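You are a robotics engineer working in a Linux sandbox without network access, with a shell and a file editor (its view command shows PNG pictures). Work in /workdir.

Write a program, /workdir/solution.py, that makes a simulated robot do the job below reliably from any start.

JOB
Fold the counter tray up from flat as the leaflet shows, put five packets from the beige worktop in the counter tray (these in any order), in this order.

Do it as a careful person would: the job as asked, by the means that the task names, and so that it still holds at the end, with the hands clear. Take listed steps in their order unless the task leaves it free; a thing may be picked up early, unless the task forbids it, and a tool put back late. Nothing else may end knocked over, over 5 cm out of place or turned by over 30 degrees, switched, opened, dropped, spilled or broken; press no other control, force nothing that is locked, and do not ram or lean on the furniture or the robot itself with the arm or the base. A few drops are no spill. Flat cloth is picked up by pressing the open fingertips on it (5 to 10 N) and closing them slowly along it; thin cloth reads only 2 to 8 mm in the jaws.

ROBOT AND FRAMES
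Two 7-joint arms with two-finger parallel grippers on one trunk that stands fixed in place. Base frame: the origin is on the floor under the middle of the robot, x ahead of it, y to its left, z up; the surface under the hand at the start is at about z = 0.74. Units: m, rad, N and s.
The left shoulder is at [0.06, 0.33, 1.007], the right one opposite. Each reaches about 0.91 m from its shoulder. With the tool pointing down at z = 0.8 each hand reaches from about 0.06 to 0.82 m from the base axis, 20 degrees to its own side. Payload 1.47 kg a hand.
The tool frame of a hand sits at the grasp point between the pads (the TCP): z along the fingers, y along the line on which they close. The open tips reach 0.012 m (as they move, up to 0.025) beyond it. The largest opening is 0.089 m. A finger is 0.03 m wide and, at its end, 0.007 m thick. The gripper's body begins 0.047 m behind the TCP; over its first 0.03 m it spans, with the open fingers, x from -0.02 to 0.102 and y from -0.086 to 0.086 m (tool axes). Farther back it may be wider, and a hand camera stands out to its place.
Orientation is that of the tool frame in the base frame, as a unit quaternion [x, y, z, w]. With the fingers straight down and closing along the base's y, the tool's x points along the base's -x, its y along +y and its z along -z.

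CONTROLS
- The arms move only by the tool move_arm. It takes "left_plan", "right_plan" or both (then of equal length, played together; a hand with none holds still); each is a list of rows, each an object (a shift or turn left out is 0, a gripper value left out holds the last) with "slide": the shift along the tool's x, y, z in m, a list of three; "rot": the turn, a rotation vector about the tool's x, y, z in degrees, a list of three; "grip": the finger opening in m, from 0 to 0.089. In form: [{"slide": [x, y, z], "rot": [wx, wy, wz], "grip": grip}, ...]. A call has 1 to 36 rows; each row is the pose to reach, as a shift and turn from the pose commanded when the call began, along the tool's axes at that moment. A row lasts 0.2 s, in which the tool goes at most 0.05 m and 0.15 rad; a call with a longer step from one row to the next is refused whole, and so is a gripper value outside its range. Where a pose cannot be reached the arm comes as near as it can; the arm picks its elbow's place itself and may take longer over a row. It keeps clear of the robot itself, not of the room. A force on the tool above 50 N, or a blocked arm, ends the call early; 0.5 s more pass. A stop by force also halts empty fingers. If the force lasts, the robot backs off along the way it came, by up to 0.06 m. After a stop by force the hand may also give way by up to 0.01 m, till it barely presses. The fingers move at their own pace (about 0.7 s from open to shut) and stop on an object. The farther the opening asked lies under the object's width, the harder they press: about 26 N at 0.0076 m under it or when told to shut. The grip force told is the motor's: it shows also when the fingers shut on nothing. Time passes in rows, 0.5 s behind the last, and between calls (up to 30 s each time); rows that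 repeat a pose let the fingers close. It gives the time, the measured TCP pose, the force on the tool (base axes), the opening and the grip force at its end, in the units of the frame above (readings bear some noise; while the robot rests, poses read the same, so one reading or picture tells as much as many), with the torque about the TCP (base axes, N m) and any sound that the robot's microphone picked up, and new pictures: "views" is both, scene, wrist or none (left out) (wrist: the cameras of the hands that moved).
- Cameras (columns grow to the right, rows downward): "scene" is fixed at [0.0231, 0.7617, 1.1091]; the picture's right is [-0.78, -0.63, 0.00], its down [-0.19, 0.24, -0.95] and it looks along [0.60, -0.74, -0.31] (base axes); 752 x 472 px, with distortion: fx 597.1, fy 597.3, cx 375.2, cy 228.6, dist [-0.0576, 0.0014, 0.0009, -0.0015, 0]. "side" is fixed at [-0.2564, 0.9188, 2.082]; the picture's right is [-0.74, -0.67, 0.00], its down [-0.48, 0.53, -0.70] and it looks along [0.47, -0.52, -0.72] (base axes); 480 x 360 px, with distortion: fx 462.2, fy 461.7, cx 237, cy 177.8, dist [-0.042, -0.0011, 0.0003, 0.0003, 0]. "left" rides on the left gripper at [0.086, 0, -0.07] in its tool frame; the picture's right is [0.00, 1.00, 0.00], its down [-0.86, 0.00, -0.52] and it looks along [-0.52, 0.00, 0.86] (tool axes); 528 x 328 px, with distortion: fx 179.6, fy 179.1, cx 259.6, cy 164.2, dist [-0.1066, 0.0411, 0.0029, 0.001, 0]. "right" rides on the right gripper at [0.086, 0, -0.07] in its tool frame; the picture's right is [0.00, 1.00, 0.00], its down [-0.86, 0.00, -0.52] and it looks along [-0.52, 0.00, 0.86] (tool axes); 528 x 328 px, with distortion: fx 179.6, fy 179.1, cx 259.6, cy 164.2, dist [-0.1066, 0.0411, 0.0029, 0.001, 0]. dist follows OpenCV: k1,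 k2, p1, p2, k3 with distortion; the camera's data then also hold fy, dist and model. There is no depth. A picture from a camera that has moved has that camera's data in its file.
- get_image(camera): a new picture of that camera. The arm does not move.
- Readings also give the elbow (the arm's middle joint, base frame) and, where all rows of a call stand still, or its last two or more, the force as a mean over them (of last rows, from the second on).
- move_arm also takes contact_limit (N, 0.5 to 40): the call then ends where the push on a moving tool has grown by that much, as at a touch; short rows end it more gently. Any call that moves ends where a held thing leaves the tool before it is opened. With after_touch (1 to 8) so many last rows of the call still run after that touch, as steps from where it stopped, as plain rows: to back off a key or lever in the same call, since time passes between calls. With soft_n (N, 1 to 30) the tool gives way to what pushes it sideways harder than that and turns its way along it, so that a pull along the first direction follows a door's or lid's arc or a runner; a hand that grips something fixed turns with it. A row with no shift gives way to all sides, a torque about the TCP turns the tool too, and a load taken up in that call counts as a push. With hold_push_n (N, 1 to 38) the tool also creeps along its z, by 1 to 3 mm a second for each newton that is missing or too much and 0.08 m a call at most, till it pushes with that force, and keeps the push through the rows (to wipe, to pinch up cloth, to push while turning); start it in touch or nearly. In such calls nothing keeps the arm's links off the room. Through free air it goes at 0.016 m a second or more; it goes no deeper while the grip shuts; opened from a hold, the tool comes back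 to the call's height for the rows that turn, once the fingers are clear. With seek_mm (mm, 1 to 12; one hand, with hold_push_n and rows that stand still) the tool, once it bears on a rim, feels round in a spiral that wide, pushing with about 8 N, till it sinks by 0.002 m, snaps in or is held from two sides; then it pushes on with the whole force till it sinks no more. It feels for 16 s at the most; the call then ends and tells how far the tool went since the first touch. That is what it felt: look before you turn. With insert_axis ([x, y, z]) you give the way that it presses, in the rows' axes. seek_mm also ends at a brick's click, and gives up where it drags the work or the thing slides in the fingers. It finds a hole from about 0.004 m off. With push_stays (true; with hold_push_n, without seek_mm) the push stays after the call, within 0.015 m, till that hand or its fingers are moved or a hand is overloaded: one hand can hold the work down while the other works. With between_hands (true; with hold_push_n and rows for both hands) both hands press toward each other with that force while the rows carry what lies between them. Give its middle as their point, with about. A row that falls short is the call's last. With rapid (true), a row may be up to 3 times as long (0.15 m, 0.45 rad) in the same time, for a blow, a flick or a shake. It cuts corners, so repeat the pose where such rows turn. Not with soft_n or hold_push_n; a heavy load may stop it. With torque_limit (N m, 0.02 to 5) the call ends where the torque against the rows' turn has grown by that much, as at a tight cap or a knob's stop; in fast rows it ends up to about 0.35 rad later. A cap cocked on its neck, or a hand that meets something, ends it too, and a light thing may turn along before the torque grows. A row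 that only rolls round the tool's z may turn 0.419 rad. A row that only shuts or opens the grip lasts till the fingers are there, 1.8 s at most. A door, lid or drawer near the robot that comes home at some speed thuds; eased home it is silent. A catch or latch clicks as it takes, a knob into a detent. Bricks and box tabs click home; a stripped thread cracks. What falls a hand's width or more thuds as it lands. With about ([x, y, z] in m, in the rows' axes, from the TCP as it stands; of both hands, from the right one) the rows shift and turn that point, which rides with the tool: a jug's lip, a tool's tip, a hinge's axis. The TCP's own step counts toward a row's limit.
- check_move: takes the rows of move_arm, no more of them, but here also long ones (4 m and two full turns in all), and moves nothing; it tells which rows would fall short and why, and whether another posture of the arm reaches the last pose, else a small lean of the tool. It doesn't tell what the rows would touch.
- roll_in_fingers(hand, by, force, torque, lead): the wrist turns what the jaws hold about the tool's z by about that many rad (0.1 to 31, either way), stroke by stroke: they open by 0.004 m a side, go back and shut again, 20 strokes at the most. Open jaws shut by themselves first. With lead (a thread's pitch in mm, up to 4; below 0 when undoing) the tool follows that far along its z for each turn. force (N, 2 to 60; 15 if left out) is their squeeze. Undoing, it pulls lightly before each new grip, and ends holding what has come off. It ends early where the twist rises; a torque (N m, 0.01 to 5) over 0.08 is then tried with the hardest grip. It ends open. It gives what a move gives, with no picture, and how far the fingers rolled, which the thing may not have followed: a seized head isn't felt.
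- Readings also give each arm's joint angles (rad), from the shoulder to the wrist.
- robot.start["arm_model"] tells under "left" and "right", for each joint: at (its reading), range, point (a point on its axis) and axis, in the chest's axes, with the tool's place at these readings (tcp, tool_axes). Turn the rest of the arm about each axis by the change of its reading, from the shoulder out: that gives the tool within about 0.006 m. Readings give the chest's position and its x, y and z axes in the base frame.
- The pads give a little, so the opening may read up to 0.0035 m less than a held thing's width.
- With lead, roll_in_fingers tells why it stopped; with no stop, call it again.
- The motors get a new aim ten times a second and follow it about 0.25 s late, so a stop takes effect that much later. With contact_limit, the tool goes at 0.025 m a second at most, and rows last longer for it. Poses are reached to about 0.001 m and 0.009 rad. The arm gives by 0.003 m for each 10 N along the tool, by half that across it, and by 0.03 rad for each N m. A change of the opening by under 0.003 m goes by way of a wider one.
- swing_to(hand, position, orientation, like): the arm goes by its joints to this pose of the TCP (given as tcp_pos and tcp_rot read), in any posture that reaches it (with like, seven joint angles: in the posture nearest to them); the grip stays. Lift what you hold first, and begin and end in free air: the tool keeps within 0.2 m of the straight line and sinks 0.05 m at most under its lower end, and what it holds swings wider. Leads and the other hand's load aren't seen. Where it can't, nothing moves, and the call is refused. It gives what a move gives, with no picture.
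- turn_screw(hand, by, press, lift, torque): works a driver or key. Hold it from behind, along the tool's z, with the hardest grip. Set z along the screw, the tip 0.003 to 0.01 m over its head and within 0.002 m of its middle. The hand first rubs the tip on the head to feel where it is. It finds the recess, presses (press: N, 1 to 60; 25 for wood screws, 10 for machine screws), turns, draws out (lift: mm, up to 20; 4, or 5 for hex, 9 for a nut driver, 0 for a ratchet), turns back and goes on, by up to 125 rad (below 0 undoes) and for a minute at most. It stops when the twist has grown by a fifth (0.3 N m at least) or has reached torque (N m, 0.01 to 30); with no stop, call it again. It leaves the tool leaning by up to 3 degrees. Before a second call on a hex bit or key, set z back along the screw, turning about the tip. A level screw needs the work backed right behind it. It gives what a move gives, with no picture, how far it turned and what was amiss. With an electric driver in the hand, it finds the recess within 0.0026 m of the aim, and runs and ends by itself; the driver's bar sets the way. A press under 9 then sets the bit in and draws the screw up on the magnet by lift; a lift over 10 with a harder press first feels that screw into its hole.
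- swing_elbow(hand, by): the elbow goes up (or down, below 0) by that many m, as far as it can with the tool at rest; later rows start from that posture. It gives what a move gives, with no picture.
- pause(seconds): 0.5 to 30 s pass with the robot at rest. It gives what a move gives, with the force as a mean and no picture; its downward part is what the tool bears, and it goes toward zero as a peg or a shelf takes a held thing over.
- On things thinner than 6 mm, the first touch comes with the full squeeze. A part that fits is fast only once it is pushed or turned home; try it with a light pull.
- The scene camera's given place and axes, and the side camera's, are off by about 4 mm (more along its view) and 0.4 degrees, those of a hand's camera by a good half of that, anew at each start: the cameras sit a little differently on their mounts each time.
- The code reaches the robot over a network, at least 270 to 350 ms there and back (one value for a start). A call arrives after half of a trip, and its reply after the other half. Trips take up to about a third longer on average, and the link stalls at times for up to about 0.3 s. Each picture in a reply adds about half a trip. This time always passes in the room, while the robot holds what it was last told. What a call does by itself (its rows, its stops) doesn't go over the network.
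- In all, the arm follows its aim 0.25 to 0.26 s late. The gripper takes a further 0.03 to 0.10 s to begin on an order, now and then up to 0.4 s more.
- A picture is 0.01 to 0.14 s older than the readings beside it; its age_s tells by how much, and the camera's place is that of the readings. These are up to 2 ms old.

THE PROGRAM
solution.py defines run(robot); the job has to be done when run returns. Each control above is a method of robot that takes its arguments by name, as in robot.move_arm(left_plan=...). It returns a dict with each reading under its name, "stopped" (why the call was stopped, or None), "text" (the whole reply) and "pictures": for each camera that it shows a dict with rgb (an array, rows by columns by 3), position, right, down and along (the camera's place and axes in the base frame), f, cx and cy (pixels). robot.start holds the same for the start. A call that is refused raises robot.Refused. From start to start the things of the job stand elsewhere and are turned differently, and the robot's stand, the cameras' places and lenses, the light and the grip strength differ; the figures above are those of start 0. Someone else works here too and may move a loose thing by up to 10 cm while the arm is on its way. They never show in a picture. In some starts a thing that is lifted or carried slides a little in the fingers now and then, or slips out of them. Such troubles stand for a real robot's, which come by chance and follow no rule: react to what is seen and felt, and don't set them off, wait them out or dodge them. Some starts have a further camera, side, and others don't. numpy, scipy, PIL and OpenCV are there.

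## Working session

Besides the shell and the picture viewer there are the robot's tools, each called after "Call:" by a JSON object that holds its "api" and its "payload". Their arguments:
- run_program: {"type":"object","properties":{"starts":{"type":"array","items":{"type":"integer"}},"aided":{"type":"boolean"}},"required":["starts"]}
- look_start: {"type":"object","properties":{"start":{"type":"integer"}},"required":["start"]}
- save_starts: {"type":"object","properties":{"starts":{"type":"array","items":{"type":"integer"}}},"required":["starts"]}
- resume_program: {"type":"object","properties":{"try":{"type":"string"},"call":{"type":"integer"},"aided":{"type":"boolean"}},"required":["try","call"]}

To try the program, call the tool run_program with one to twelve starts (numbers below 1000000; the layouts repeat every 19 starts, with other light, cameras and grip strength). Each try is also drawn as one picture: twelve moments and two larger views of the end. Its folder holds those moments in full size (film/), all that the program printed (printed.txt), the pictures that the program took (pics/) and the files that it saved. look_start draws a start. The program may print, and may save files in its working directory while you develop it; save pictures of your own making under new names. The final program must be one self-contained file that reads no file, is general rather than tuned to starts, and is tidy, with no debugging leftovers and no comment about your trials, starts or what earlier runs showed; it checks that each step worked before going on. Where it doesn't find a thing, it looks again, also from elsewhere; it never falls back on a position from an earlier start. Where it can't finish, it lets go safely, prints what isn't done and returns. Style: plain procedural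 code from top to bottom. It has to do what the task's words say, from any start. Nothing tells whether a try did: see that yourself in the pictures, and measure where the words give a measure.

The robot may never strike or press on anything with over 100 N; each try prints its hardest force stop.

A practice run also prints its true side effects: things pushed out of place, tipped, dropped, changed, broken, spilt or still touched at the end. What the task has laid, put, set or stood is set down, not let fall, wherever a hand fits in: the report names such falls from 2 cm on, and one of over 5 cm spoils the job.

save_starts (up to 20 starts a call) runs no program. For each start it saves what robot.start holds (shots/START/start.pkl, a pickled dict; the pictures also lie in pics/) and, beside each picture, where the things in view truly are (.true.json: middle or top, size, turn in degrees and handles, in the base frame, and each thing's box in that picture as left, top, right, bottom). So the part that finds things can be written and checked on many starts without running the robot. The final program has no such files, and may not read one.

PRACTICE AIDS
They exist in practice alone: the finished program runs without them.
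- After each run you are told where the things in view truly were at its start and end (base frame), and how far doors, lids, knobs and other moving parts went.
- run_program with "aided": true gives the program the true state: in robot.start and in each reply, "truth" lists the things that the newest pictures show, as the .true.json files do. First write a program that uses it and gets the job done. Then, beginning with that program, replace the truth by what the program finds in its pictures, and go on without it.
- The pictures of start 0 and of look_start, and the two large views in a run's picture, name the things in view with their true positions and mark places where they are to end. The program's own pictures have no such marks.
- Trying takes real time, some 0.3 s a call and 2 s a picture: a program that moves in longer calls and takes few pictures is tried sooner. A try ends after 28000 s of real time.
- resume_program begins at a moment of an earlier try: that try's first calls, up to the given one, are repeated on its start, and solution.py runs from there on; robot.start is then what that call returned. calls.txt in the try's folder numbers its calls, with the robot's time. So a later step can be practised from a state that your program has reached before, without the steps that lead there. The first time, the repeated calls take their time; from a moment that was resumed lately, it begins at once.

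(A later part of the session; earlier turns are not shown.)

```bash
cd /workdir; sed -n 1,480p solution.py
```

```text
"""Fold the counter tray up from flat and put the five packets in it.

A place is (x, y, yaw) on the worktop. The tray's u runs along its length to the robot's left,
its v across it, away from the robot. A pose is (position, rotation matrix, finger opening).
"""
import contextlib
import re

import cv2
import numpy as np
from scipy import ndimage
from scipy.spatial.transform import Rotation

HANDS = ("left", "right")
SIDE = {"left": 1, "right": -1}
OTHER = {"left": "right", "right": "left"}
UP = np.array([0.0, 0.0, 1.0])
CORNERS = (1, 1), (1, -1), (-1, -1), (-1, 1)

# The arms: the left shoulder, the wrist's distance behind the TCP and its reach (m), each joint's give
# (rad for each N m), the stiffness along the tool (N/m) and the TCP's height over the worktop on its travels (m).
SHOULDER, WRIST, REACH = np.array([0.06, 0.33, 1.007]), 0.247, 0.705
JOINT_GIVE = np.array([0.75, 1.75, 1.3, 0.75, 4.4, 4.4, 7.0]) / 1000
STIFFNESS, PAD_GIVE = 7000, 0.00013
CRUISE, GRIP_STEP = 0.125, 0.0032

# The tray's blank (m), measured from its middle and from crease to crease.
CARD = 0.003
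HALF_LENGTH, HALF_WIDTH = 0.153, 0.0765
WALL, EAR_HINGE, EAR = 0.0525, 0.150, 0.070
FLAP = "outer", "top", "inner"
OUTER, TOP, INNER = 0.0532, 0.007, 0.0496
FLAP_EDGE = HALF_LENGTH + OUTER + TOP + INNER
PACKET_COUNT = 5
PACKET_LENGTH, PACKET_WIDTH, PACKET_HEIGHT = 0.076, 0.044, 0.040
PACKET_BOX = ((PACKET_LENGTH / 2, PACKET_WIDTH / 2),)

state = {}


class Failed(Exception):
    """A step did not work, even when it was tried again."""


# ---------------------------------------------------------------- geometry

def unit(v):
    return np.asarray(v, float) / np.linalg.norm(v)


def turn(axis, degrees):
    return Rotation.from_rotvec(unit(axis) * np.radians(degrees)).as_matrix()


def heading_2d(degrees):
    return np.array([np.cos(np.radians(degrees)), np.sin(np.radians(degrees))])


def axes(place):
    """The middle of a place on the worktop, and its u and v."""
    c, s = np.cos(place[2]), np.sin(place[2])
    return np.array([place[0], place[1], state["table"]]), np.array([-s, c, 0.0]), np.array([c, s, 0.0])


def in_base(places, points):
    """Points given as (u, v, height) at a place, or at each of many places, in the base frame."""
    x, y, yaw = np.moveaxis(np.asarray(places)[..., None], -2, 0)
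    u, v, height = np.asarray(points, float).T
    c, s = np.cos(yaw), np.sin(yaw)
    return np.stack(np.broadcast_arrays(x - s * u + c * v, y + c * u + s * v, state["table"] + height), axis=-1)


def clearance(place, points, boxes):
    """How far points lie outside boxes that are given as half sizes (u, v) round a place; below 0 inside."""
    c, u, v = axes(place)
    along, across = np.abs((points - c) @ u), np.abs((points - c) @ v)
    return np.min([np.maximum(along - a, across - b) for a, b in boxes], axis=0)


def place_grid(middle, reach, step):
    lines = [m + np.arange(-round(r / s), round(r / s) + 1) * s for m, r, s in zip(middle, reach, step)]
    return np.stack(np.meshgrid(*lines, indexing="ij"), axis=-1).reshape(-1, 3)


def flap_line(outer, top, inner):
    """The creases and the edge of an end flap as (u, height), with its creases at these angles."""
    steps = [[HALF_LENGTH, CARD / 2], OUTER * heading_2d(outer), TOP * heading_2d(outer + top),
             INNER * heading_2d(outer + top + inner)]
    return np.cumsum(steps, axis=0)


def wall_points(side, angle, points):
    """Points (u, up the wall, off its inner face) of the long wall on that side of v, as (u, v, height)."""
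    c, s = heading_2d(angle)
    u, up, off = np.asarray(points, float).T
    return np.column_stack([u, side * (HALF_WIDTH + up * c - off * s), CARD / 2 + up * s + off * c])


def ear_points(side, end, wall, angle, points):
    """Points (from the ear's crease, up the wall) of an ear, as (u, v, height)."""
    c, s = heading_2d(angle)
    return wall_points(side, wall, [(end * (EAR_HINGE + r * c), up, r * s) for r, up in points])


def tray_panels(folds):
    """The tray's panels as lists of corners (u, v, height)."""
    panels = [np.array([(a * HALF_LENGTH, b * HALF_WIDTH, CARD / 2) for a, b in CORNERS])]
    ear = [(0, 0.003), (EAR - 0.005, 0.004), (EAR, 0.010), (EAR, 0.032), (0.046, 0.0475), (0, 0.0495)]
    for side in (1, -1):
        wall = folds["wall", side]
        panels.append(wall_points(side, wall, [(EAR_HINGE, 0, 0), (EAR_HINGE, WALL, 0), (-EAR_HINGE, WALL, 0), (-EAR_HINGE, 0, 0)]))
        panels += [ear_points(side, end, wall, folds["ear", side, end], ear) for end in (1, -1)]
    for end in (1, -1):
        line = flap_line(*[folds[crease, end] for crease in FLAP])
        for i, (near, far) in enumerate(((HALF_WIDTH, HALF_WIDTH), (0.072, 0.072), (0.072, 0.070))):
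            corners = ((i, near), (i + 1, far), (i + 1, -far), (i, -near))
            panels.append(np.array([(end * line[k, 0], v, line[k, 1]) for k, v in corners]))
    return panels


def packet_hull():
    """Points (u, v, height) on a packet that lies along u: a round body with a flat seal at each end."""
    ring = [heading_2d(a) for a in range(0, 360, 30)]
    ring = [np.sign(d) * np.abs(d) ** 0.75 for d in ring]
    body = [(end * 0.021, d[0] * PACKET_WIDTH / 2, (1 + d[1]) * PACKET_HEIGHT / 2) for end in (1, -1) for d in ring]
    seals = [(end * PACKET_LENGTH / 2, side * PACKET_WIDTH / 2, PACKET_HEIGHT / 2) for end in (1, -1) for side in (1, -1)]
    return np.array(body + seals)


# ---------------------------------------------------------------- seeing

def camera_of(view, mount=None):
    """The place and axes of a picture's camera, with the error of its mount taken out."""
    mount = state["mount"][view["name"]] if mount is None else mount
    return view["position"] + mount[:3] @ view["axes"], Rotation.from_rotvec(mount[3:]).as_matrix() @ view["axes"]


def project(view, points, mount=None):
    position, camera_axes = camera_of(view, mount)
    p = (np.asarray(points) - position) @ camera_axes.T
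    return p[..., :2] / np.maximum(p[..., 2:], 0.005) * view["focus"] + view["centre"]


def sample(image, pixels):
    """Values of an image at these pixels; 0 outside it."""
    flat = np.clip(pixels, -10, 2000).astype(np.float32).reshape(-1, pixels.shape[-2], 2)
    parts = [cv2.remap(image, flat[i:i + 30000], None, cv2.INTER_LINEAR) for i in range(0, len(flat), 30000)]
    return np.concatenate(parts).reshape(pixels.shape[:-1])


def worktop_grid(step, x=(0.2, 1.0), y=(-0.75, 0.75)):
    X, Y = np.meshgrid(np.arange(x[0], x[1], step), np.arange(y[0], y[1], step), indexing="ij")
    return np.stack([X, Y, np.full_like(X, state["table"])], axis=-1)


def make_view(name, picture):
    """A picture without its distortion, and how much each pixel is bare worktop, coloured or yellow."""
    focus = np.array([picture["f"], picture.get("fy", picture["f"])])
    centre = np.array([picture["cx"], picture["cy"]])
    K = np.array([[focus[0], 0, centre[0]], [0, focus[1], centre[1]], [0, 0, 1]])
    rgb = cv2.undistort(np.ascontiguousarray(picture["rgb"]), K, np.array(picture.get("dist", np.zeros(5)), float))
    rgb = cv2.GaussianBlur(rgb.astype(np.float32), (0, 0), 0.6)
    if name in HANDS:
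        rgb[int(centre[1] + 0.62 * focus[1]):] = 0
    view = dict(name=name, focus=focus, centre=centre, position=np.array(picture["position"], float),
                axes=np.array([picture["right"], picture["down"], picture["along"]], float), bright=rgb[..., 1])
    logs = np.log(rgb + 4)
    a, b = logs[..., 0] - logs[..., 1], logs[..., 1] - logs[..., 2]
    if name not in state["beige"]:
        pixels = project(view, worktop_grid(0.01, (0.42, 0.75), (-0.45, 0.45)))
        A, B, G = (sample(m, pixels) for m in (a, b, rgb[..., 1]))
        pale = (G > 70) & (np.abs(A - 0.1) < 0.15) & (np.abs(B - 0.22) < 0.17)
        if pale.sum() > 100:
            state["beige"][name] = np.median(A[pale]), np.median(B[pale])
    a0, b0 = state["beige"].get(name, (0.1, 0.2))
    a, b, lit = a - a0, b - b0, rgb[..., 0] > 35
    view["wrapper"] = np.maximum(np.clip((0.65 - a) / 0.2, 0, 1), (a > 0.97) & (rgb[..., 0] > 0.5 * np.percentile(rgb[..., 0], 90))).astype(np.float32)
    view["colour"] = (np.clip(np.maximum(a / 0.78, b / 1.25), 0, 1) * lit).astype(np.float32)
    view["yellow"] = (np.clip(np.maximum(b / 0.9, (a - 0.95) / 0.3 * (b > 0.05)), 0, 1) * lit).astype(np.float32)
    beige = (np.abs(a - 0.03) < 0.13) & (b > -0.085) & (b < 0.25) & (rgb[..., 1] > 45)
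    # Small beige flecks are the flutes in the card's cut edge, not worktop.
    view["ground"] = cv2.morphologyEx(beige.astype(np.float32), cv2.MORPH_OPEN, np.ones((5, 5)))
    return view


def outlines(view, parts):
    """For each convex part, its points and the order of those that bound it in the picture."""
    eye = camera_of(view)[0]
    found = []
    for points in parts:
        if len(points) < 10:
            normal = unit(np.cross(points[1] - points[0], points[2] - points[1]))
            shift = normal * np.sign(normal @ (eye - points[0])) * CARD / 2
        else:
            shift = np.zeros(3)
        pixels = np.clip(project(view, points + shift), -5000, 5000)
        found.append((shift, pixels, cv2.convexHull(pixels.astype(np.float32), returnPoints=False).ravel()))
    return found


def silhouette(view, parts):
    mask = np.zeros(view["ground"].shape, np.uint8)
    for _, pixels, order in outlines(view, parts):
        cv2.fillConvexPoly(mask, np.round(pixels[order] * 8).astype(np.int32), 1, shift=3)
    return mask.astype(np.float32)


def edge_matches(view, parts, reach, hidden):
    """Points on the silhouette of the parts, each with the nearest place where colour meets bare worktop."""
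    rows, first = [], 0
    for points, (shift, pixels, order) in zip(parts, outlines(view, parts)):
        for i, j in zip(order, np.roll(order, -1)):
            along = pixels[j] - pixels[i]
            count = int(min(np.linalg.norm(along) / 3, 100))
            if count:
                normal = unit([along[1], -along[0]])
                rows += [(first + i, first + j, (k + 0.5) / count, *normal, *shift) for k in range(count)]
        first += len(points)
    rows = np.array(rows).reshape(-1, 8)
    ends, share, normal, shift = rows[:, :2].astype(int), rows[:, 2:3], rows[:, 3:5], rows[:, 5:]
    points = np.vstack(parts)
    at = project(view, points[ends[:, 0]] * (1 - share) + points[ends[:, 1]] * share + shift)
    if not len(at):
        return None
    offsets = np.arange(-reach, reach + 0.1, 0.5)
    line = at[:, None] + normal[:, None] * offsets[:, None]
    colour = sample(view["colour"], line)
    edge = (colour[:, :-1] >= 0.36) & (colour[:, 1:] < 0.36)
    edge &= sample(view["ground"], line + 3 * normal[:, None])[:, :-1] > 0.5
    edge &= sample(view["colour"], line - 2 * normal[:, None])[:, :-1] > 0.5
    k = np.argmin(np.where(edge, np.abs(offsets[:-1]), 99), axis=1)
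    n = np.arange(len(k))
    offset = offsets[k] + 0.5 * (colour[n, k] - 0.36) / np.maximum(colour[n, k] - colour[n, k + 1], 1e-3)
    mask, (near, outside, inside) = silhouette(view, parts), (at + np.multiply.outer((2.5, 5, -5), normal))[:, None]
    seen = sample(np.maximum(mask, hidden), near)[0] < 0.3
    keep = seen & edge.any(axis=1)
    wrong = np.maximum(sample(view["colour"] * (1 - mask) * (1 - hidden), outside), sample(view["ground"] * mask, inside))[0] > 0.5
    return dict(ends=ends[keep], share=share[keep], normal=normal[keep], shift=shift[keep],
                goal=(at + normal * offset[:, None])[keep], wrong=(seen & wrong & ~keep).sum())


def fit_outline(views, shape, guess, spread, others=(), reaches=(8, 5, 3, 3), mounts=False):
    """Refine the numbers of a shape, and on request the cameras' mounts, till its outline lies on the pictures' edges.

    Gives the numbers, their standard errors and the share of the outline in plain sight that lies on an edge.
    """
    names = sorted({view["name"] for view in views}) if mounts else []
    size = len(guess)
    prior = np.concatenate([guess] + [np.zeros(6) for _ in names])
    spread = np.concatenate([spread] + [[0.0025] * 3 + [0.004] * 3 for _ in names])
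    values = np.concatenate([guess] + [state["mount"][name] for name in names])
    hidden = [cv2.dilate(silhouette(view, others), np.ones((5, 5))) for view in views]
    for reach in reaches:
        matches = [(view, edge_matches(view, shape(values[:size]), reach, mask)) for view, mask in zip(views, hidden)]
        matches = [(view, m) for view, m in matches if m is not None]
        if sum(len(m["goal"]) for _, m in matches) < 8:
            return values[:size], spread[:size], 0.0

        def misfit(x):
            points = np.vstack(shape(x[:size]))
            errors = []
            for view, m in matches:
                mount = x[size + 6 * names.index(view["name"]):][:6] if mounts else None
                p = points[m["ends"][:, 0]] * (1 - m["share"]) + points[m["ends"][:, 1]] * m["share"] + m["shift"]
                errors.append(((project(view, p, mount) - m["goal"]) * m["normal"]).sum(axis=1))
            return np.concatenate(errors)

        error = misfit(values)
        slope = np.column_stack([(misfit(values + 1e-3 * d) - error) / 1e-3 for d in np.diag(spread)])
        step = np.zeros(len(values))
        for _ in range(5):
            weight = 0.25 / (1 + ((error + slope @ step) / (reach / 4)) ** 2)
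            normal = slope.T @ (slope * weight[:, None]) + np.eye(len(values))
            step = -np.linalg.solve(normal, slope.T @ (weight * error) + (values - prior) / spread)
        values = values + step * spread
        for i, name in enumerate(names):
            state["mount"][name] = values[size + 6 * i:size + 6 * i + 6]
    share = len(error) / (len(error) + sum(m["wrong"] for _, m in matches))
    return values[:size], (np.sqrt(np.diag(np.linalg.inv(normal))) * spread)[:size], share


def score_places(views, maps, places, inside, around):
    """How well each place shows colour at the points inside and bare worktop at the points around."""
    points = np.vstack([inside, around])
    signs = np.r_[np.full(len(inside), 1 / len(inside)), np.full(len(around), -1 / len(around))]
    scores = np.zeros(len(places))
    for i in range(0, len(places), 4000):
        world = in_base(places[i:i + 4000], points)
        for view, image in zip(views, maps):
            scores[i:i + 4000] += sample(image, project(view, world)) @ signs
    return scores / len(views)


def tray_parts(place, folds):
    return [in_base(place, panel) for panel in tray_panels(folds)]


def packet_parts(places):
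    return [in_base(place, packet_hull()) for place in places]


def search_tray(views, middle, reach):
    """The best place for the tray, as it is folded now, within that reach of a middle."""
    panels = tray_panels(state["folds"])
    inside = np.vstack([0.85 * p + 0.15 * p.mean(axis=0) for p in panels] + [0.5 * panels[0]])
    plan = np.zeros((80, 140), np.uint8)
    for panel in panels:
        cv2.fillConvexPoly(plan, np.round(panel[:, :2] / 0.005 + (70, 40)).astype(np.int32), 1)
    rim = cv2.findContours(cv2.dilate(plan, np.ones((9, 9))), cv2.RETR_EXTERNAL, cv2.CHAIN_APPROX_NONE)[0][0][::6, 0]
    around = np.column_stack([(rim - (70, 40)) * 0.005, np.zeros(len(rim))])
    maps = [cv2.GaussianBlur(view["colour"] * (1 - view["yellow"]) - view["ground"], (0, 0), 2) for view in views]
    for step in ((0.02, 0.02, 0.1), (0.005, 0.005, 0.025)):
        places = place_grid(middle, reach, step)
        middle, reach = places[np.argmax(score_places(views, maps, places, inside, around))], step
    return middle


def scan_folds(views, place, free):
    """Try all angles for the creases named in free, and keep those whose silhouette fits plainly better."""
    folds, maps = state["folds"], [view["colour"] * (1 - view["yellow"]) - view["ground"] for view in views]

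    def score(change):
        parts = tray_parts(place, {**folds, **change})
        seen = sum((silhouette(view, parts) * image).sum() for view, image in zip(views, maps))
        return seen - 3 * sum(abs(angle - folds[name]) for name, angle in change.items())

    for name in free:
        if name[0] in ("wall", "ear"):
            changes = [{name: angle} for angle in range(-20 * (name[0] == "ear"), 111, 5)]
        else:
            changes = [{("outer", name[1]): outer, ("top", name[1]): curl, ("inner", name[1]): curl}
                       for outer in range(0, 91, 10) for curl in range(0, 91, 10) if name[0] == "outer"]
        folds.update(max([{}] + changes, key=score))


def fit_tray(views, place, free=(), mounts=False):
    """The tray's place and the angles of the creases named in free; None if the pictures don't bear them out."""
    def shape(x):
        return tray_parts(x[:3], {**state["folds"], **dict(zip(free, x[3:]))})

    guess = np.r_[place, [state["folds"][name] for name in free]]
    spread = np.r_[0.02, 0.02, 0.1, [15.0] * len(free)]
    held = [position + 1.2 * (packet_hull() - UP * PACKET_HEIGHT / 4) @ rotation.T for position, rotation, _ in map(measured, state["taken"])]
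    x, error, share = fit_outline(views, shape, guess, spread, packet_parts(state["packets"]) + held, (12, 8, 5, 3, 3), mounts)
    if share < 0.85 or max(error[:2]) > 0.003 or error[2] > 0.012:
        return None
    return x[:3], dict(zip(free, x[3:]))


def search_packets(views, spots, most, screens=()):
    """Places of the packets at these spots, the plainest first. Screens are parts that may hide them."""
    inside = np.array([(u, v, 0.02) for u in (-0.03, -0.015, 0, 0.015, 0.03) for v in (-0.015, 0, 0.015)] + [(0, 0, 0.035)])
    around = np.array([(u, v, 0.02) for u in (-0.03, 0, 0.03) for v in (-0.032, 0.032)] + [(u, v, 0.02) for u in (-0.048, 0.048) for v in (-0.012, 0.012)])
    maps, yellow = [], []
    for view in views:
        free = 1 - cv2.dilate(silhouette(view, screens), np.ones((3, 3)))
        maps.append(cv2.GaussianBlur((np.maximum(view["yellow"], 0.5 * view["colour"]) - view["ground"]) * free, (0, 0), 1))
        yellow.append(sample(cv2.GaussianBlur(view["yellow"], (0, 0), 3) * (maps[-1] > 0), project(view, in_base(spots, [(0, 0, 0.02)])))[:, 0])
    places = (spots[np.max(yellow, axis=0) > 0.15, None] + np.arange(-6, 6)[:, None] * (0, 0, np.pi / 12)).reshape(-1, 3)
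    scores = np.array([score_places([view], [image], places, inside, around) for view, image in zip(views, maps)])
    scores = scores.max(axis=0) + np.minimum(scores.min(axis=0), 0) + 0.3 * scores.mean(axis=0)
    found = []
    while len(found) < most and len(places) and scores.max() > 1.0:
        found.append(places[np.argmax(scores)])
        _, u, v = axes(found[-1])
        offset = places[:, :2] - found[-1][:2]
        scores[(offset @ u[:2] / 0.062) ** 2 + (offset @ v[:2] / 0.038) ** 2 < 1] = 0
    for i, place in enumerate(found):
        others = list(screens) + packet_parts(found[:i] + found[i + 1:])
        found[i] = fit_outline(views, lambda x: packet_parts([x]), place, (0.01, 0.01, 0.3), others, (5, 4, 3))[0]
    return found


def find_packets(views, middle, reach, most):
    """Places of the packets on the worktop within that reach of a middle."""
    spots = place_grid((*middle, 0), (*reach, 0), (0.008, 0.008, 1))
    return search_packets(views, spots, most, tray_parts(state["tray"], state["folds"]))


def find_inside(views):
    """Places of the packets in the tray, where its red floor is the ground that they stand out from."""
    rim = in_base(state["tray"], [(a * (HALF_LENGTH - 0.008), b * (HALF_WIDTH - 0.004), WALL) for a, b in CORNERS])
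    inner = []
    for view in views:
        opening = silhouette(view, [rim]) * (view["bright"] > 0)
        wrapper = cv2.morphologyEx(view["wrapper"] * opening, cv2.MORPH_CLOSE, np.ones((5, 5)))
        inner.append({**view, "position": view["position"] - UP * CARD, "colour": wrapper, "yellow": wrapper, "ground": opening - wrapper})
    spots = place_grid((0, 0, 0), (HALF_LENGTH - 0.02, HALF_WIDTH - 0.015, 0), (0.006, 0.006, 1))
    return search_packets(inner, in_base(state["tray"], spots) * (1, 1, 0), PACKET_COUNT)


# ---------------------------------------------------------------- moving

def measured(hand):
    reply = state["reply"]
    rotation = Rotation.from_quat(reply[hand + "_tcp_rot"]).as_matrix()
    return np.array(reply[hand + "_tcp_pos"]), rotation, reply[hand + "_finger_gap"]


def force_on(hand):
    return np.array(state["reply"][hand + "_contact_force"])


def tip_length(opening):
    """How far the fingertips reach beyond the TCP."""
    return np.sqrt(0.0549 ** 2 - (opening / 2 - 0.0093) ** 2) - 0.0297


def pointing_down(camera):
    """The tool with its fingers straight down and its camera on that side."""
    x = unit([camera[0], camera[1], 0])
    return np.column_stack([x, np.cross(-UP, x), -UP])


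def leaning(way, degrees):
    """The turn that tips the wrist that way."""
    return turn(np.cross(UP, way), degrees)


def tips_at(point, rotation, opening=0.0):
    """The pose with that point midway between the fingertips."""
    return point - rotation[:, 2] * tip_length(opening), rotation, opening


def pad_at(point, rotation, opening, way):
    """The pose in which the pad of the finger that is farther that way ends at the point."""
    return tips_at(point - rotation[:, 1] * np.sign(rotation[:, 1] @ way) * opening / 2, rotation, opening)


def raised(pose, height):
    return pose[0] + UP * height, pose[1], pose[2]


def opened(pose, opening):
    return pose[0], pose[1], opening


def stretch(hand, pose):
    """How far the wrist is from the shoulder."""
    return np.linalg.norm(pose[0] - WRIST * pose[1][:, 2] - SHOULDER * (1, SIDE[hand], 1), axis=-1)


def within_reach(hand, pose):
    """The pose, drawn toward the shoulder as far as the arm needs."""
    home = unit((SHOULDER * (1, SIDE[hand], 1) - pose[0]) * (1, 1, 0))
    return pose[0] + home * 1.1 * max(stretch(hand, pose) - REACH + 0.02, 0), pose[1], pose[2]


def jacobian(hand):
    model = state["robot"].start["arm_model"][hand]
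    rotation, shift, points, joint_axes = np.eye(3), np.zeros(3), [], []
    for point, axis, at, now in zip(model["point"], model["axis"], model["at"], state["reply"][hand + "_joint angles"]):
        points.append(rotation @ point + shift)
        joint_axes.append(unit(rotation @ axis))
        joint = Rotation.from_rotvec(joint_axes[-1] * (now - at)).as_matrix()
        rotation, shift = joint @ rotation, joint @ (shift - points[-1]) + points[-1]
    return np.vstack([np.cross(joint_axes, rotation @ model["tcp"] + shift - points).T, np.transpose(joint_axes)])


def braced(hand, pose, force, at=None, torque=np.zeros(3)):
    """The pose to ask for so that the yielding arm stands at pose while the force acts on it at that point."""
    J = jacobian(hand)
    torque = torque if at is None else np.cross(at - pose[0], force)
    give = J @ (JOINT_GIVE * (J.T @ np.r_[force, torque]))
    return pose[0] - give[:3], Rotation.from_rotvec(-give[3:]).as_matrix() @ pose[1], pose[2]


def angle_between(a, b):
    return Rotation.from_matrix(a[1].T @ b[1]).magnitude()


def between(a, b, share):
    rotation = Rotation.from_rotvec(Rotation.from_matrix(a[1].T @ b[1]).as_rotvec() * share).as_matrix()
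    return a[0] + share * (b[0] - a[0]), a[1] @ rotation, a[2] + share * (b[2] - a[2])


def short_rows(goals, step):
    """The way from the hands' aims through the goals, cut into rows that the arms accept."""
    rows = []
    for a, b in zip([state["aim"]] + goals, goals):
```

View /workdir/runs/135_start208/film.png

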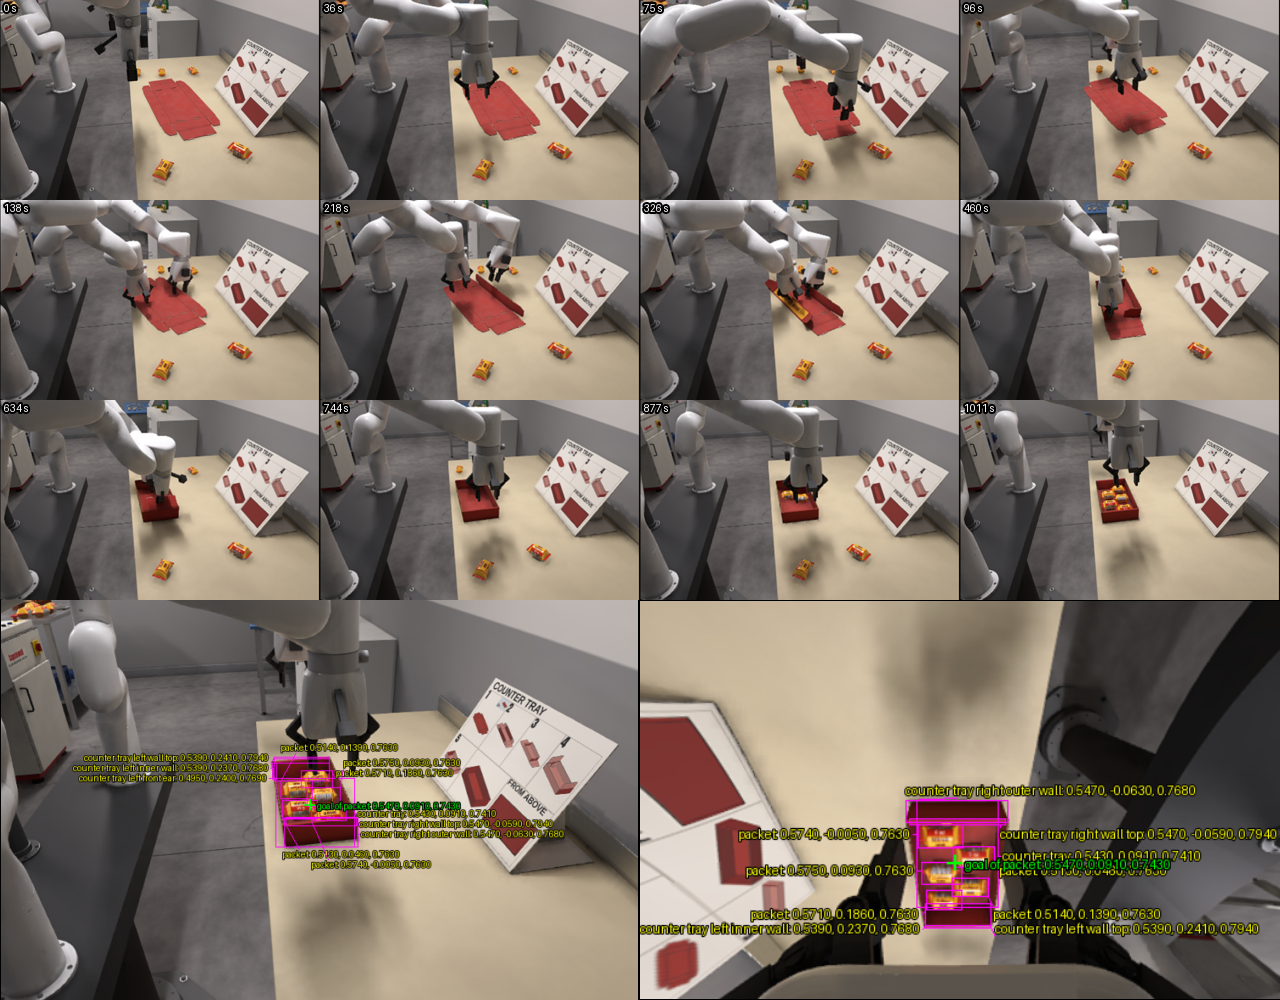

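```bash
cd /workdir; sed -n 480,930p solution.py
```

```text
    for a, b in zip([state["aim"]] + goals, goals):
        count = max(max(np.linalg.norm(b[hand][0] - a[hand][0]) / step, angle_between(a[hand], b[hand]) / 0.14) for hand in b)
        count = max(int(np.ceil(count - 1e-6)), 1)
        rows += [{hand: between(a[hand], b[hand], (i + 1) / count) for hand in b} for i in range(count)]
    return rows


def plan_for(hand, rows):
    """The rows as move_arm takes them. The opening goes in steps that the fingers take without a detour."""
    position, rotation, opening = state["aim"][hand]
    plan, final = [], rows[-1][hand][2]
    for goal in (row[hand] for row in rows):
        plan.append({"slide": (rotation.T @ (goal[0] - position)).tolist(),
                     "rot": Rotation.from_matrix(rotation.T @ goal[1]).as_rotvec(degrees=True).tolist()})
        grip = final if abs(final - goal[2]) < GRIP_STEP else goal[2]
        if abs(grip - opening) > (GRIP_STEP if len(plan) < len(rows) else 1e-6):
            plan[-1]["grip"] = opening = float(np.clip(grip, 0, 0.089))
    return plan


def take_reply(reply):
    state["reply"] = reply
    state["clicks"] += str(reply.get("heard")).count("click")


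def move(ways, step=0.04, **options):
    """Take each hand through its list of poses, both in step. False if a touch or the loss of a load broke in."""
    count = max(len(way) for way in ways.values())
    rows = [{hand: way[min(i, len(way) - 1)] for hand, way in ways.items()} for i in range(count)]
    kept, short = True, False
    while rows:
        rows = short_rows(rows, step)
        done = min(len(rows), 36)
        plans = {hand + "_plan": plan_for(hand, rows[:done]) for hand in ways}
        try:
            take_reply(state["robot"].move_arm(views="none", **plans, **options))
        except state["robot"].Refused as refusal:
            raise Failed(f"a move was refused ({refusal})")
        stopped, hindered = state["reply"]["stopped"], "out of reach" in state["reply"]["text"]
        if stopped:
            done = int((re.findall(r"row (\d+)", stopped) + [done])[0])
        misses = []
        for hand in ways:
            asked = rows[done - 1][hand]
            felt = braced(hand, measured(hand), force_on(hand), torque=state["reply"][hand + "_torque"])
            misses.append(max(np.linalg.norm(felt[0] - asked[0]), angle_between(felt, asked) / 10))
            load = max(np.linalg.norm(force_on(hand)) - 2.5, 0)
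            astray = misses[-1] > 0.003 + 0.0004 * load and (hindered or not load)
            state["aim"][hand] = opened(felt, asked[2]) if stopped or astray or "hold_push_n" in options else asked
        if stopped and "as much as was asked" in stopped:
            return False
        if stopped and "left the tool" not in stopped:
            raise Failed(stopped)
        again, short = short, done == len(rows) and max(misses) > 0.01 and hindered
        if short and again:
            state["margin"] += 0.01
            raise Failed("a pose was out of reach")
        kept = kept and not stopped
        rows = rows[done:] or (rows[-1:] if stopped or short else [])
    return kept


def wait(seconds):
    for _ in range(int(np.ceil(seconds / 30))):
        take_reply(state["robot"].pause(seconds=min(seconds, 30)))


def heading_of(hand, rotation):
    """Where the camera stands: 0 is away from the robot, 90 toward the other hand. The wrist turns from -140 to 220."""
    return (140 - SIDE[hand] * np.degrees(np.arctan2(rotation[1, 0], rotation[0, 0]))) % 360 - 140


def wound_heading(hand):
    """The hand's heading now, with the whole turns that its last joint tells of."""
    heading = heading_of(hand, measured(hand)[1])
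    return heading - 360 * round((heading + np.degrees(state["reply"][hand + "_joint angles"][6])) / 360)


def unwind(hand):
    """With the upper arm upright, the first and third joints can wind up against each other. Undo that in place."""
    first, second, third, *rest = state["reply"][hand + "_joint angles"]
    if abs(third) > 0.8:
        position, rotation, _ = state["aim"][hand]
        orientation = Rotation.from_matrix(rotation).as_quat().tolist()
        like = [first + third, float(second * np.cos(third)), 0.0, *rest]
        with contextlib.suppress(state["robot"].Refused):
            take_reply(state["robot"].swing_to(hand=hand, position=position.tolist(), orientation=orientation, like=like))


def travel(goals, height=CRUISE):
    """Take the hands up, over everything on the worktop and down to their goals."""
    ways = {}
    for hand, goal in goals.items():
        now = opened(measured(hand), state["aim"][hand][2])
        a, b = (raised(pose, max(state["table"] + height - pose[0][2], 0)) for pose in (now, goal))
        if np.linalg.norm((goal[0] - now[0])[:2]) < 0.02 and angle_between(now, goal) < 0.2:
            a = b = now
        spin = SIDE[hand] * (wound_heading(hand) - heading_of(hand, goal[1]))
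        rest = Rotation.from_matrix(goal[1] @ (turn(UP, spin) @ now[1]).T).as_rotvec()
        shares = np.linspace(0, 1, 4) if a is not now or abs(spin) > 90 else []
        ways[hand] = [now] * 2 * int(np.linalg.norm(force_on(hand)) > 4)
        ways[hand] += [(a[0] + t * (b[0] - a[0]), Rotation.from_rotvec(rest * t).as_matrix() @ turn(UP, spin * t) @ now[1],
                        now[2] + t * (goal[2] - now[2])) for t in shares] + [goal]
    kept = move(ways)
    if any(np.linalg.norm(state["aim"][hand][0] - goal[0]) > 1e-6 for hand, goal in goals.items()):
        kept = move({hand: [goal] for hand, goal in goals.items()}) and kept
    return kept


def lower(goals):
    """Take the hands down slowly to goals where they should meet nothing."""
    if not move({hand: [goal] for hand, goal in goals.items()}, 0.01, contact_limit=6):
        raise Failed("something was in the hand's way")


def feel_down(poses):
    """Lower the hands to poses in which they should just touch. Gives how much higher each one does."""
    heights, found = dict.fromkeys(poses, 0.003), {}
    while len(found) < len(poses):
        move({hand: [raised(pose, found.get(hand, heights[hand]))] for hand, pose in poses.items()}, 0.01)
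        for hand in set(poses) - set(found):
            if force_on(hand)[2] > 2.5:
                found[hand] = heights[hand] + force_on(hand)[2] / STIFFNESS
            elif heights[hand] < -0.008:
                raise Failed("the fingers felt nothing under them")
            heights[hand] -= 0.0015
    return found


# ---------------------------------------------------------------- finding the things

MAP_STEP = 0.005
WORKTOP = (0.58, 0), (0.34, 0.68)
STANDS = (0, 0.23, 0.2), (0.08, 0.34, 0.2), (0.06, 0.2, 0.28)
# Boxes round the tray's middle as half sizes (u, v): what the flat blank covers, and what the folding hands need.
BLANK = (FLAP_EDGE + 0.004, HALF_WIDTH), (EAR_HINGE + EAR, HALF_WIDTH + WALL)
FLANKS = ((0.305, 0.02),)
WORKSPACE = (0.325, 0.028), (0.275, 0.085), (0.24, 0.155), (0.05, 0.2)


def look(hands=HANDS):
    return [make_view(hand, state["robot"].get_image(camera=hand)["pictures"][hand]) for hand in hands]


def look_around(ahead, apart, height):
    """Pictures of the worktop to all sides, from two points that are that far ahead of the tray and to its sides."""
    x, y = np.clip(state["tray"][0] - 0.03, 0.42, 0.52) + ahead, np.clip(state["tray"][1], -0.1, 0.1)
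    views = []
    for camera in (150, 75, 0, -90):
        travel({hand: (np.array([x, y + side * apart, state["table"] + height]), pointing_down(heading_2d(-side * camera)), PAD_OPENING)
                for hand, side in SIDE.items()})
        views += look()
    return views


def map_worktop(views):
    """Note how far each spot of the worktop is from its edge, and from what stands at its back."""
    grid = worktop_grid(MAP_STEP)
    votes = sum(sample(view["ground"], project(view, grid)) > 0.5 for view in views)
    # A pale finger pad can pass for worktop in one picture, so near the front edge two have to agree.
    bare = votes >= np.where(grid[..., 0] < state["tray"][0] - 0.05, 2, 1)
    labels = ndimage.label(ndimage.binary_opening(bare, iterations=2))[0]
    covered = clearance(state["tray"], grid, BLANK) < 0.01
    bare = np.isin(labels, labels[ndimage.binary_dilation(covered, iterations=2)]) & (labels > 0)
    top = np.zeros(bare.shape, np.uint8)
    cv2.fillConvexPoly(top, cv2.convexHull(np.argwhere(bare)[:, ::-1].astype(np.int32)), 1)
    for packet in state["packets"]:
        covered |= clearance(packet, grid, PACKET_BOX) < 0.025
    free = ndimage.binary_fill_holes(ndimage.binary_closing(bare | covered)) & (top > 0)
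    state["to_edge"] = ndimage.distance_transform_edt(top) * MAP_STEP
    state["to_back"] = ndimage.distance_transform_edt(free | (grid[..., 0] < state["tray"][0] + 0.05)) * MAP_STEP


def room(name, points):
    cells = (points[..., :2] - worktop_grid(MAP_STEP)[0, 0, :2]) / MAP_STEP
    return ndimage.map_coordinates(state[name], np.moveaxis(cells, -1, 0), order=1)


def survey():
    """Find the flat tray, the errors of the cameras' mounts, the packets and the free worktop."""
    first = [make_view(hand, state["robot"].start["pictures"][hand]) for hand in HANDS]
    state["tray"] = search_tray(first, (0.58, 0, 0), (0.2, 0.3, 1.5))
    for i, stand in enumerate(STANDS):
        views = look_around(*stand)
        state["tray"] = search_tray(views, state["tray"], (0.14 + 0.08 * i, 0.14 + 0.08 * i, 0.5 + 0.5 * i))
        state["packets"] = find_packets(views, *WORKTOP, PACKET_COUNT)
        found = fit_tray(views, state["tray"], mounts=True)
        if found:
            state["tray"] = found[0]
            state["packets"] = find_packets(views, *WORKTOP, PACKET_COUNT)
            if len(state["packets"]) == PACKET_COUNT or stand == STANDS[-1]:
                return map_worktop(views)
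    raise Failed("the flat tray was not found")


def lookout(hand, height=0.17, along=0.17, across=0.0):
    """A pose over the hand's end of the tray from which its camera sees all of it."""
    c, u, v = axes(state["tray"])
    point = c + (u * along + v * across) * SIDE[hand] + UP * height
    return within_reach(hand, (point, pointing_down(u * SIDE[hand]), PAD_OPENING))


def look_inside():
    """Find the packets in the tray from right above it."""
    c, u, v = axes(state["tray"])
    travel({hand: within_reach(hand, (c + u * side * 0.125 - v * 0.04 + UP * 0.14, pointing_down(v), PAD_OPENING))
            for hand, side in SIDE.items()})
    state["inside"] = find_inside(look())


def locate_tray(free=()):
    """Find the tray anew, with the angles of its raised walls and of the creases named in free."""
    free = sorted({*free, *[("wall", side) for side in (1, -1) if state["folds"]["wall", side] > 5]}, reverse=True)
    believed = state["folds"]
    for i, height in enumerate((0.17, 0.22, 0.27)):
        travel({hand: lookout(hand, height, across=np.copysign(0.06, state["tray"][2]) * (-1) ** i) for hand in HANDS})
        for hand in HANDS:
            unwind(hand)
        views = look()
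        state["folds"] = dict(believed)
        place = search_tray(views, state["tray"], (0.14 + 0.04 * i, 0.14 + 0.04 * i, 0.6 + 0.4 * i))
        for _ in range(2):
            place, *_ = fit_outline(views, lambda x: tray_parts(x, state["folds"]), place, (0.02, 0.02, 0.1), packet_parts(state["packets"]))
            scan_folds(views, place, free)
        found = fit_tray(views, place, free)
        if found:
            state["tray"] = found[0]
            state["folds"].update(found[1])
            return
    state["folds"] = believed
    raise Failed("the tray was not found")


def confirm_tray(hands):
    """Look once more just before a touch, from higher up if need be, and follow a small shift of the tray."""
    poses = {hand: state["aim"][hand] for hand in hands}
    found = plain = fit_tray(look(hands), state["tray"])
    if not plain:
        move({hand: [within_reach(hand, raised(pose, 0.06))] for hand, pose in poses.items()})
        found = fit_tray(look(hands), state["tray"])
    if not found or np.abs((found[0] - state["tray"]) * (1, 1, 0.15)).max() > 0.015:
        raise Failed("the tray was not where it had been seen")
    if not plain:
        move({hand: [pose] for hand, pose in poses.items()})
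    state["tray"] = found[0]


def is_locked(end):
    return state["tabs"][end] >= 2


def take_stock():
    """Find the tray, the angles of its creases and every packet anew."""
    free = [("wall", 1), ("wall", -1)]
    for end in (1, -1):
        ears = [("ear", 1, end), ("ear", -1, end)]
        if not is_locked(end):
            free += ears + [(crease, end) for crease in FLAP if max(state["folds"][ear] for ear in ears) > 45]
    locate_tray(free)
    if is_locked(1) and is_locked(-1):
        look_inside()
    missing = PACKET_COUNT - len(state["inside"])
    state["packets"] = []
    for stand in STANDS:
        if len(state["packets"]) < missing:
            found = find_packets(look_around(*stand), *WORKTOP, missing)
            state["packets"] += [a for a in found if all(np.linalg.norm((a - b)[:2]) > 0.03 for b in state["packets"])]
    del state["packets"][missing:]


# ---------------------------------------------------------------- folding

PAD_OPENING, NARROW, HOLD = 0.056, 0.03, 13
# The angles of an end flap's creases when it is pried up, sprung open after the roll, and locked.
PRIED, SPRUNG, LOCKED = (0.0, 0.0, 12.0), (55.0, 55.0, 55.0), (90.0, 90.0, 90.0)
# A pry, stage by stage: the panel's angle, the hand's added lean (degrees) and the squeeze (N).
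WALL_PRY = ((0, -2, 22), (4, -5, 27), (8, -9, 31), (14, -14, 34), (22, -20, 37), (28, -20, 37), (35, -16, 33), (42, -10, 27), (48, -4, 22))
END_PRY = ((0, 0, 14), (5, -2, 16), (10, -4, 17), (15, -4, 17), (25, -4, 15), (35, -4, 13), (45, -4, 11))
# The bend of a long wall: its angle, the pad's overlap (m), the lean, the opening and the push on the pad (out, up).
BEND = np.array([(15, 0.011, 0, PAD_OPENING, 26, 4), (30, 0.012, -5, PAD_OPENING, 22, 4), (45, 0.014, -10, PAD_OPENING, 16, 5),
                 (65, 0.016, -10, PAD_OPENING, 12, 5), (100, 0.014, -10, NARROW, 11, 6), (130, 0.011, 14, NARROW, 10, 8),
                 (148, 0.011, 14, NARROW, 7, 11)])
# The roll of an end flap: the outer wall's angle, the inner wall's angle to it and the hand's lean (degrees).
ROLL = ((0, 14, 12), (2, 24, 20), (10, 28, 22), (20, 30, 25), (30, 33, 25), (40, 36, 25), (50, 39, 25),
        (60, 43, 25), (70, 48, 25), (80, 54, 25), (88, 60, 26), (90, 70, 27))
# The tuck after it: the inner pad's gap to the end wall and its height, the outer pad's gap (m) and the lean (degrees).
# The pad bears close to the creases, so that the top one bends all the way. The pinch then goes along the floor.
TUCK = ((0.033, 0.071, 0.006, 25), (0, 0.065, 0.003, 38), (0, 0.048, 0.003, 38), (0.008, 0.043, 0.003, 30),
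        (0.016, 0.033, 0.003, 15), (0.024, 0.0215, 0.002, 0))
PINCH = (0.024, 0.0075, 0.002), (0.018, 0.0055), (0.012, 0.0055), (0.006, 0.0055), (0, 0.0055)
# The way to the tuck for a rolled flap that has sprung open: the outer pad's place (u, height), the lean and the opening.
GATHER = ((0.235, 0.035, 25, 0.089), (0.19, 0.043, 32, 0.089), (0.156, 0.047, 38, 0.089), (0.156, 0.047, 38, 0.058))


def pad_pose(hand, out, camera, at, lean, push=(0, 0), side=0, opening=PAD_OPENING, finger=1):
    """The pose with the outer finger's pad (or the inner one's: finger -1) ending at (out, up) from the tray's middle.

    The wrist leans outward by lean and toward the camera by side; the card pushes on the pad with (out, up) newtons.
    """
    point = axes(state["tray"])[0] + out * at[0] + UP * at[1]
    rotation = leaning(out, lean) @ leaning(camera, side) @ pointing_down(camera)
    return braced(hand, pad_at(point, rotation, opening, out * finger), out * push[0] + UP * push[1], point)


def on_panel(edge, angle, lean, overlap, push=0):
    """Where a pad ends that bears on a panel with its edge at (out, up), and the force on it."""
    along = heading_2d(max(angle, 90 - lean))
    normal = np.array([along[1], -along[0]])
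    at = edge - along * overlap + normal * CARD / 2
    return (at[0], max(at[1], 0.001 + 0.007 * np.sin(np.radians(lean)))), lean, normal * push


def hold_tray(hand):
    """Press the floor down with the shut fingertips, at the hand's own end."""
    c, u, _ = axes(state["tray"])
    point = c + u * SIDE[hand] * 0.1 + UP * CARD
    pose = tips_at(point, pointing_down(u * SIDE[hand]))
    travel({hand: raised(pose, 0.075)})
    confirm_tray([OTHER[hand]])
    lower({hand: raised(pose, 0.008)})
    move({hand: [raised(pose, 0.002), pose, braced(hand, pose, UP * HOLD * 0.6, point)]}, 0.005)
    for _ in range(4):
        if abs(HOLD - force_on(hand)[2]) > 1.5:
            move({hand: [braced(hand, state["aim"][hand], UP * (HOLD - force_on(hand)[2]), point)]})
    if force_on(hand)[2] < HOLD / 2:
        raise Failed("the holding hand did not reach the tray's floor")
    confirm_tray([OTHER[hand]])


def flap_angles(hand):
    """The angles of the hand's end flap. Small ones are hard to see from above, so a low flap counts as flat."""
    angles = [state["folds"][crease, SIDE[hand]] for crease in FLAP]
    return angles if flap_line(*angles)[:, 1].max() > 0.035 else [0, 0, 0]


def believe_flap(end, angles):
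    state["folds"].update({(crease, end): angle for crease, angle in zip(FLAP, angles)})


def is_rolled(hand):
    return sum(flap_angles(hand)[1:]) > 60


def at_walls(hand):
    """The way out over the hand's long wall, the side for its camera, how far out the card ends, its lean and opening."""
    _, u, v = axes(state["tray"])
    side = 1 if hand == state["back"] else -1
    cos, sin = heading_2d(min(state["folds"]["wall", side], 90))
    fingers = (18, NARROW) if state["folds"]["wall", side] > 70 else (4.5, PAD_OPENING)
    return v * side, u * SIDE[hand], HALF_WIDTH + (WALL + 0.001) * cos * (fingers[1] > NARROW) + CARD / 2 * sin, *fingers


def at_ends(hand):
    """The same for the hand's end."""
    _, u, v = axes(state["tray"])
    edge = flap_line(*flap_angles(hand))[:, 0].max()
    sprung = is_rolled(hand) and not is_locked(SIDE[hand])
    return u * SIDE[hand], v, edge + (CARD if is_rolled(hand) else -0.0005), 4.5, 0.085 if sprung else PAD_OPENING


def flank(at, sides):
    """Set a pad down on the worktop just outside each of two opposite edges of the card, each hand leaning sideways as given.

    Gives a function for a hand's pose with its pad that far out and up from the edge, under that push and leaning more.
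    """
    heights = {hand: 0.015 * np.sin(np.radians(max(-side, 0))) for hand, side in sides.items()}

    def pose(hand, out=0, up=0, push=(0, 0), more=0, wider=0):
        way, camera, edge, lean, opening = at(hand)
        return pad_pose(hand, way, camera, (edge + out - push[0] * PAD_GIVE, up + heights[hand]), lean + more, push, sides[hand], opening + wider)

    travel({hand: pose(hand, 0.008, 0.09) for hand in HANDS})
    confirm_tray(HANDS)
    lower({hand: pose(hand, 0.008, 0.007) for hand in HANDS})
    for hand, height in feel_down({hand: pose(hand, 0.008) for hand in HANDS}).items():
        heights[hand] += height
    return pose


def pry(hand, at, side, stages):
    """Squeeze the card between two pads and raise one, so that the flat panel there bends up."""
    def play(part, step, wider=0):
        move({hand: [pose(hand, *(WALL * heading_2d(angle) - (WALL, 0)), (squeeze, 0.1 * angle if angle else 4), lean, wider) for angle, lean, squeeze in part],
              OTHER[hand]: [pose(OTHER[hand], 0, -sink, (squeeze, 10)) for _, _, squeeze in part]}, step)

    pose = flank(at, {hand: side, OTHER[hand]: 0})
    move({either: [pose(either, 0.008, 0, (0, 3)), pose(either, 0, 0, (2, 3))] for either in HANDS}, 0.004)
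    for sink in (0, 0.0015, 0.003):
        play(stages[:1], 0.004)
        if force_on(OTHER[hand])[2] > 7:
            break
    play(stages[1:] + stages[-1:] * 3, 0.04, 0.004)
    angle, lean, _ = stages[-1]
    play([(0.75 * angle, 0.6 * lean, 6), (0.5 * angle, 0.3 * lean, 0)], 0.04, 0.008)
    move({either: [pose(either, 0.005, 0.014, wider=0.012), pose(either, 0.009, 0.07, wider=0.024)] for either in HANDS})


def bend_wall(hand, side):
    """One pad stops the card at its opposite edge. The other bends a long wall well past upright, as card springs back."""
    def sweep(angles, efforts, step, gap=0.0):
        ways = {hand: [], OTHER[hand]: []}
        for angle, effort in zip(angles, efforts):
            overlap, lean, opening, *push = (np.interp(angle, BEND[:, 0], column) for column in BEND.T[1:])
            at = on_panel((HALF_WIDTH + gap, CARD / 2) + WALL * heading_2d(angle), angle, lean, overlap)[0]
            ways[hand].append(pad_pose(hand, *at_walls(hand)[:2], at, lean, effort * np.array(push), 6, opening))
            ways[OTHER[hand]].append(pose(OTHER[hand], push=(0, 5) + min(effort, 1) * push[0] * np.array([1, 0.3])))
        move(ways, step)

    start, top = state["folds"]["wall", side], BEND[-1, 0]
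    pose = flank(at_walls, dict.fromkeys(HANDS, 6))
    sweep([start], [0], 0.008, 0.008)
    angles = np.linspace(start, top, 14)
    sweep(angles, np.minimum((angles - start) / 25, 1), 0.007)
    for effort in np.linspace(1.2, 2.4, 7):
        if np.linalg.norm(force_on(hand)) < 18:
            sweep([top], [effort], 0.04)
    wait(30)
    sweep(np.linspace(top, 78, 7)[1:], (0.4, 0.2, 0, 0, 0, 0), 0.04)
    move({hand: [raised(state["aim"][hand], 0.06)] * 2,
          OTHER[hand]: [pose(OTHER[hand], 0.005, 0.014, wider=0.012), pose(OTHER[hand], 0.009, 0.07, wider=0.024)]})
    state["folds"].update({("wall", side): 90.0, ("ear", side, 1): -15.0, ("ear", side, -1): -15.0})
    locate_tray([("ear", side, 1), ("ear", side, -1)])


def fold_walls():
    """Pry each long wall off the worktop and bend it up. The far one is bent again if it has given way."""
    for side in (1, -1, 1):
        hand = state["back"] if side == 1 else OTHER[state["back"]]
        for _ in range(4):
            if state["folds"]["wall", side] < 25:
                pry(hand, at_walls, 6, WALL_PRY)
                locate_tray([("wall", side)])
        for _ in range(2):
            if 20 < state["folds"]["wall", side] < 83:
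                bend_wall(hand, side)
        if state["folds"]["wall", side] < 78:
            raise Failed("a long wall did not stay up")


def fold_ears(hand):
    """One hand holds the floor down. The other's shut fingers sweep both ears of its end in, past square."""
    hold_tray(OTHER[hand])
    c, u, v = axes(state["tray"])
    ears, start, top = [("ear", side, SIDE[hand]) for side in (1, -1)], -42, 152
    for side in (1, -1):
        end, out = u * SIDE[hand], v * side
        crease = c + end * EAR_HINGE + out * (HALF_WIDTH + 0.03 * heading_2d(state["folds"]["wall", side])[0])

        def on_ear(angle, push=0.0, gap=0.0):
            cos, sin = heading_2d(angle)
            normal = end * sin + out * cos
```

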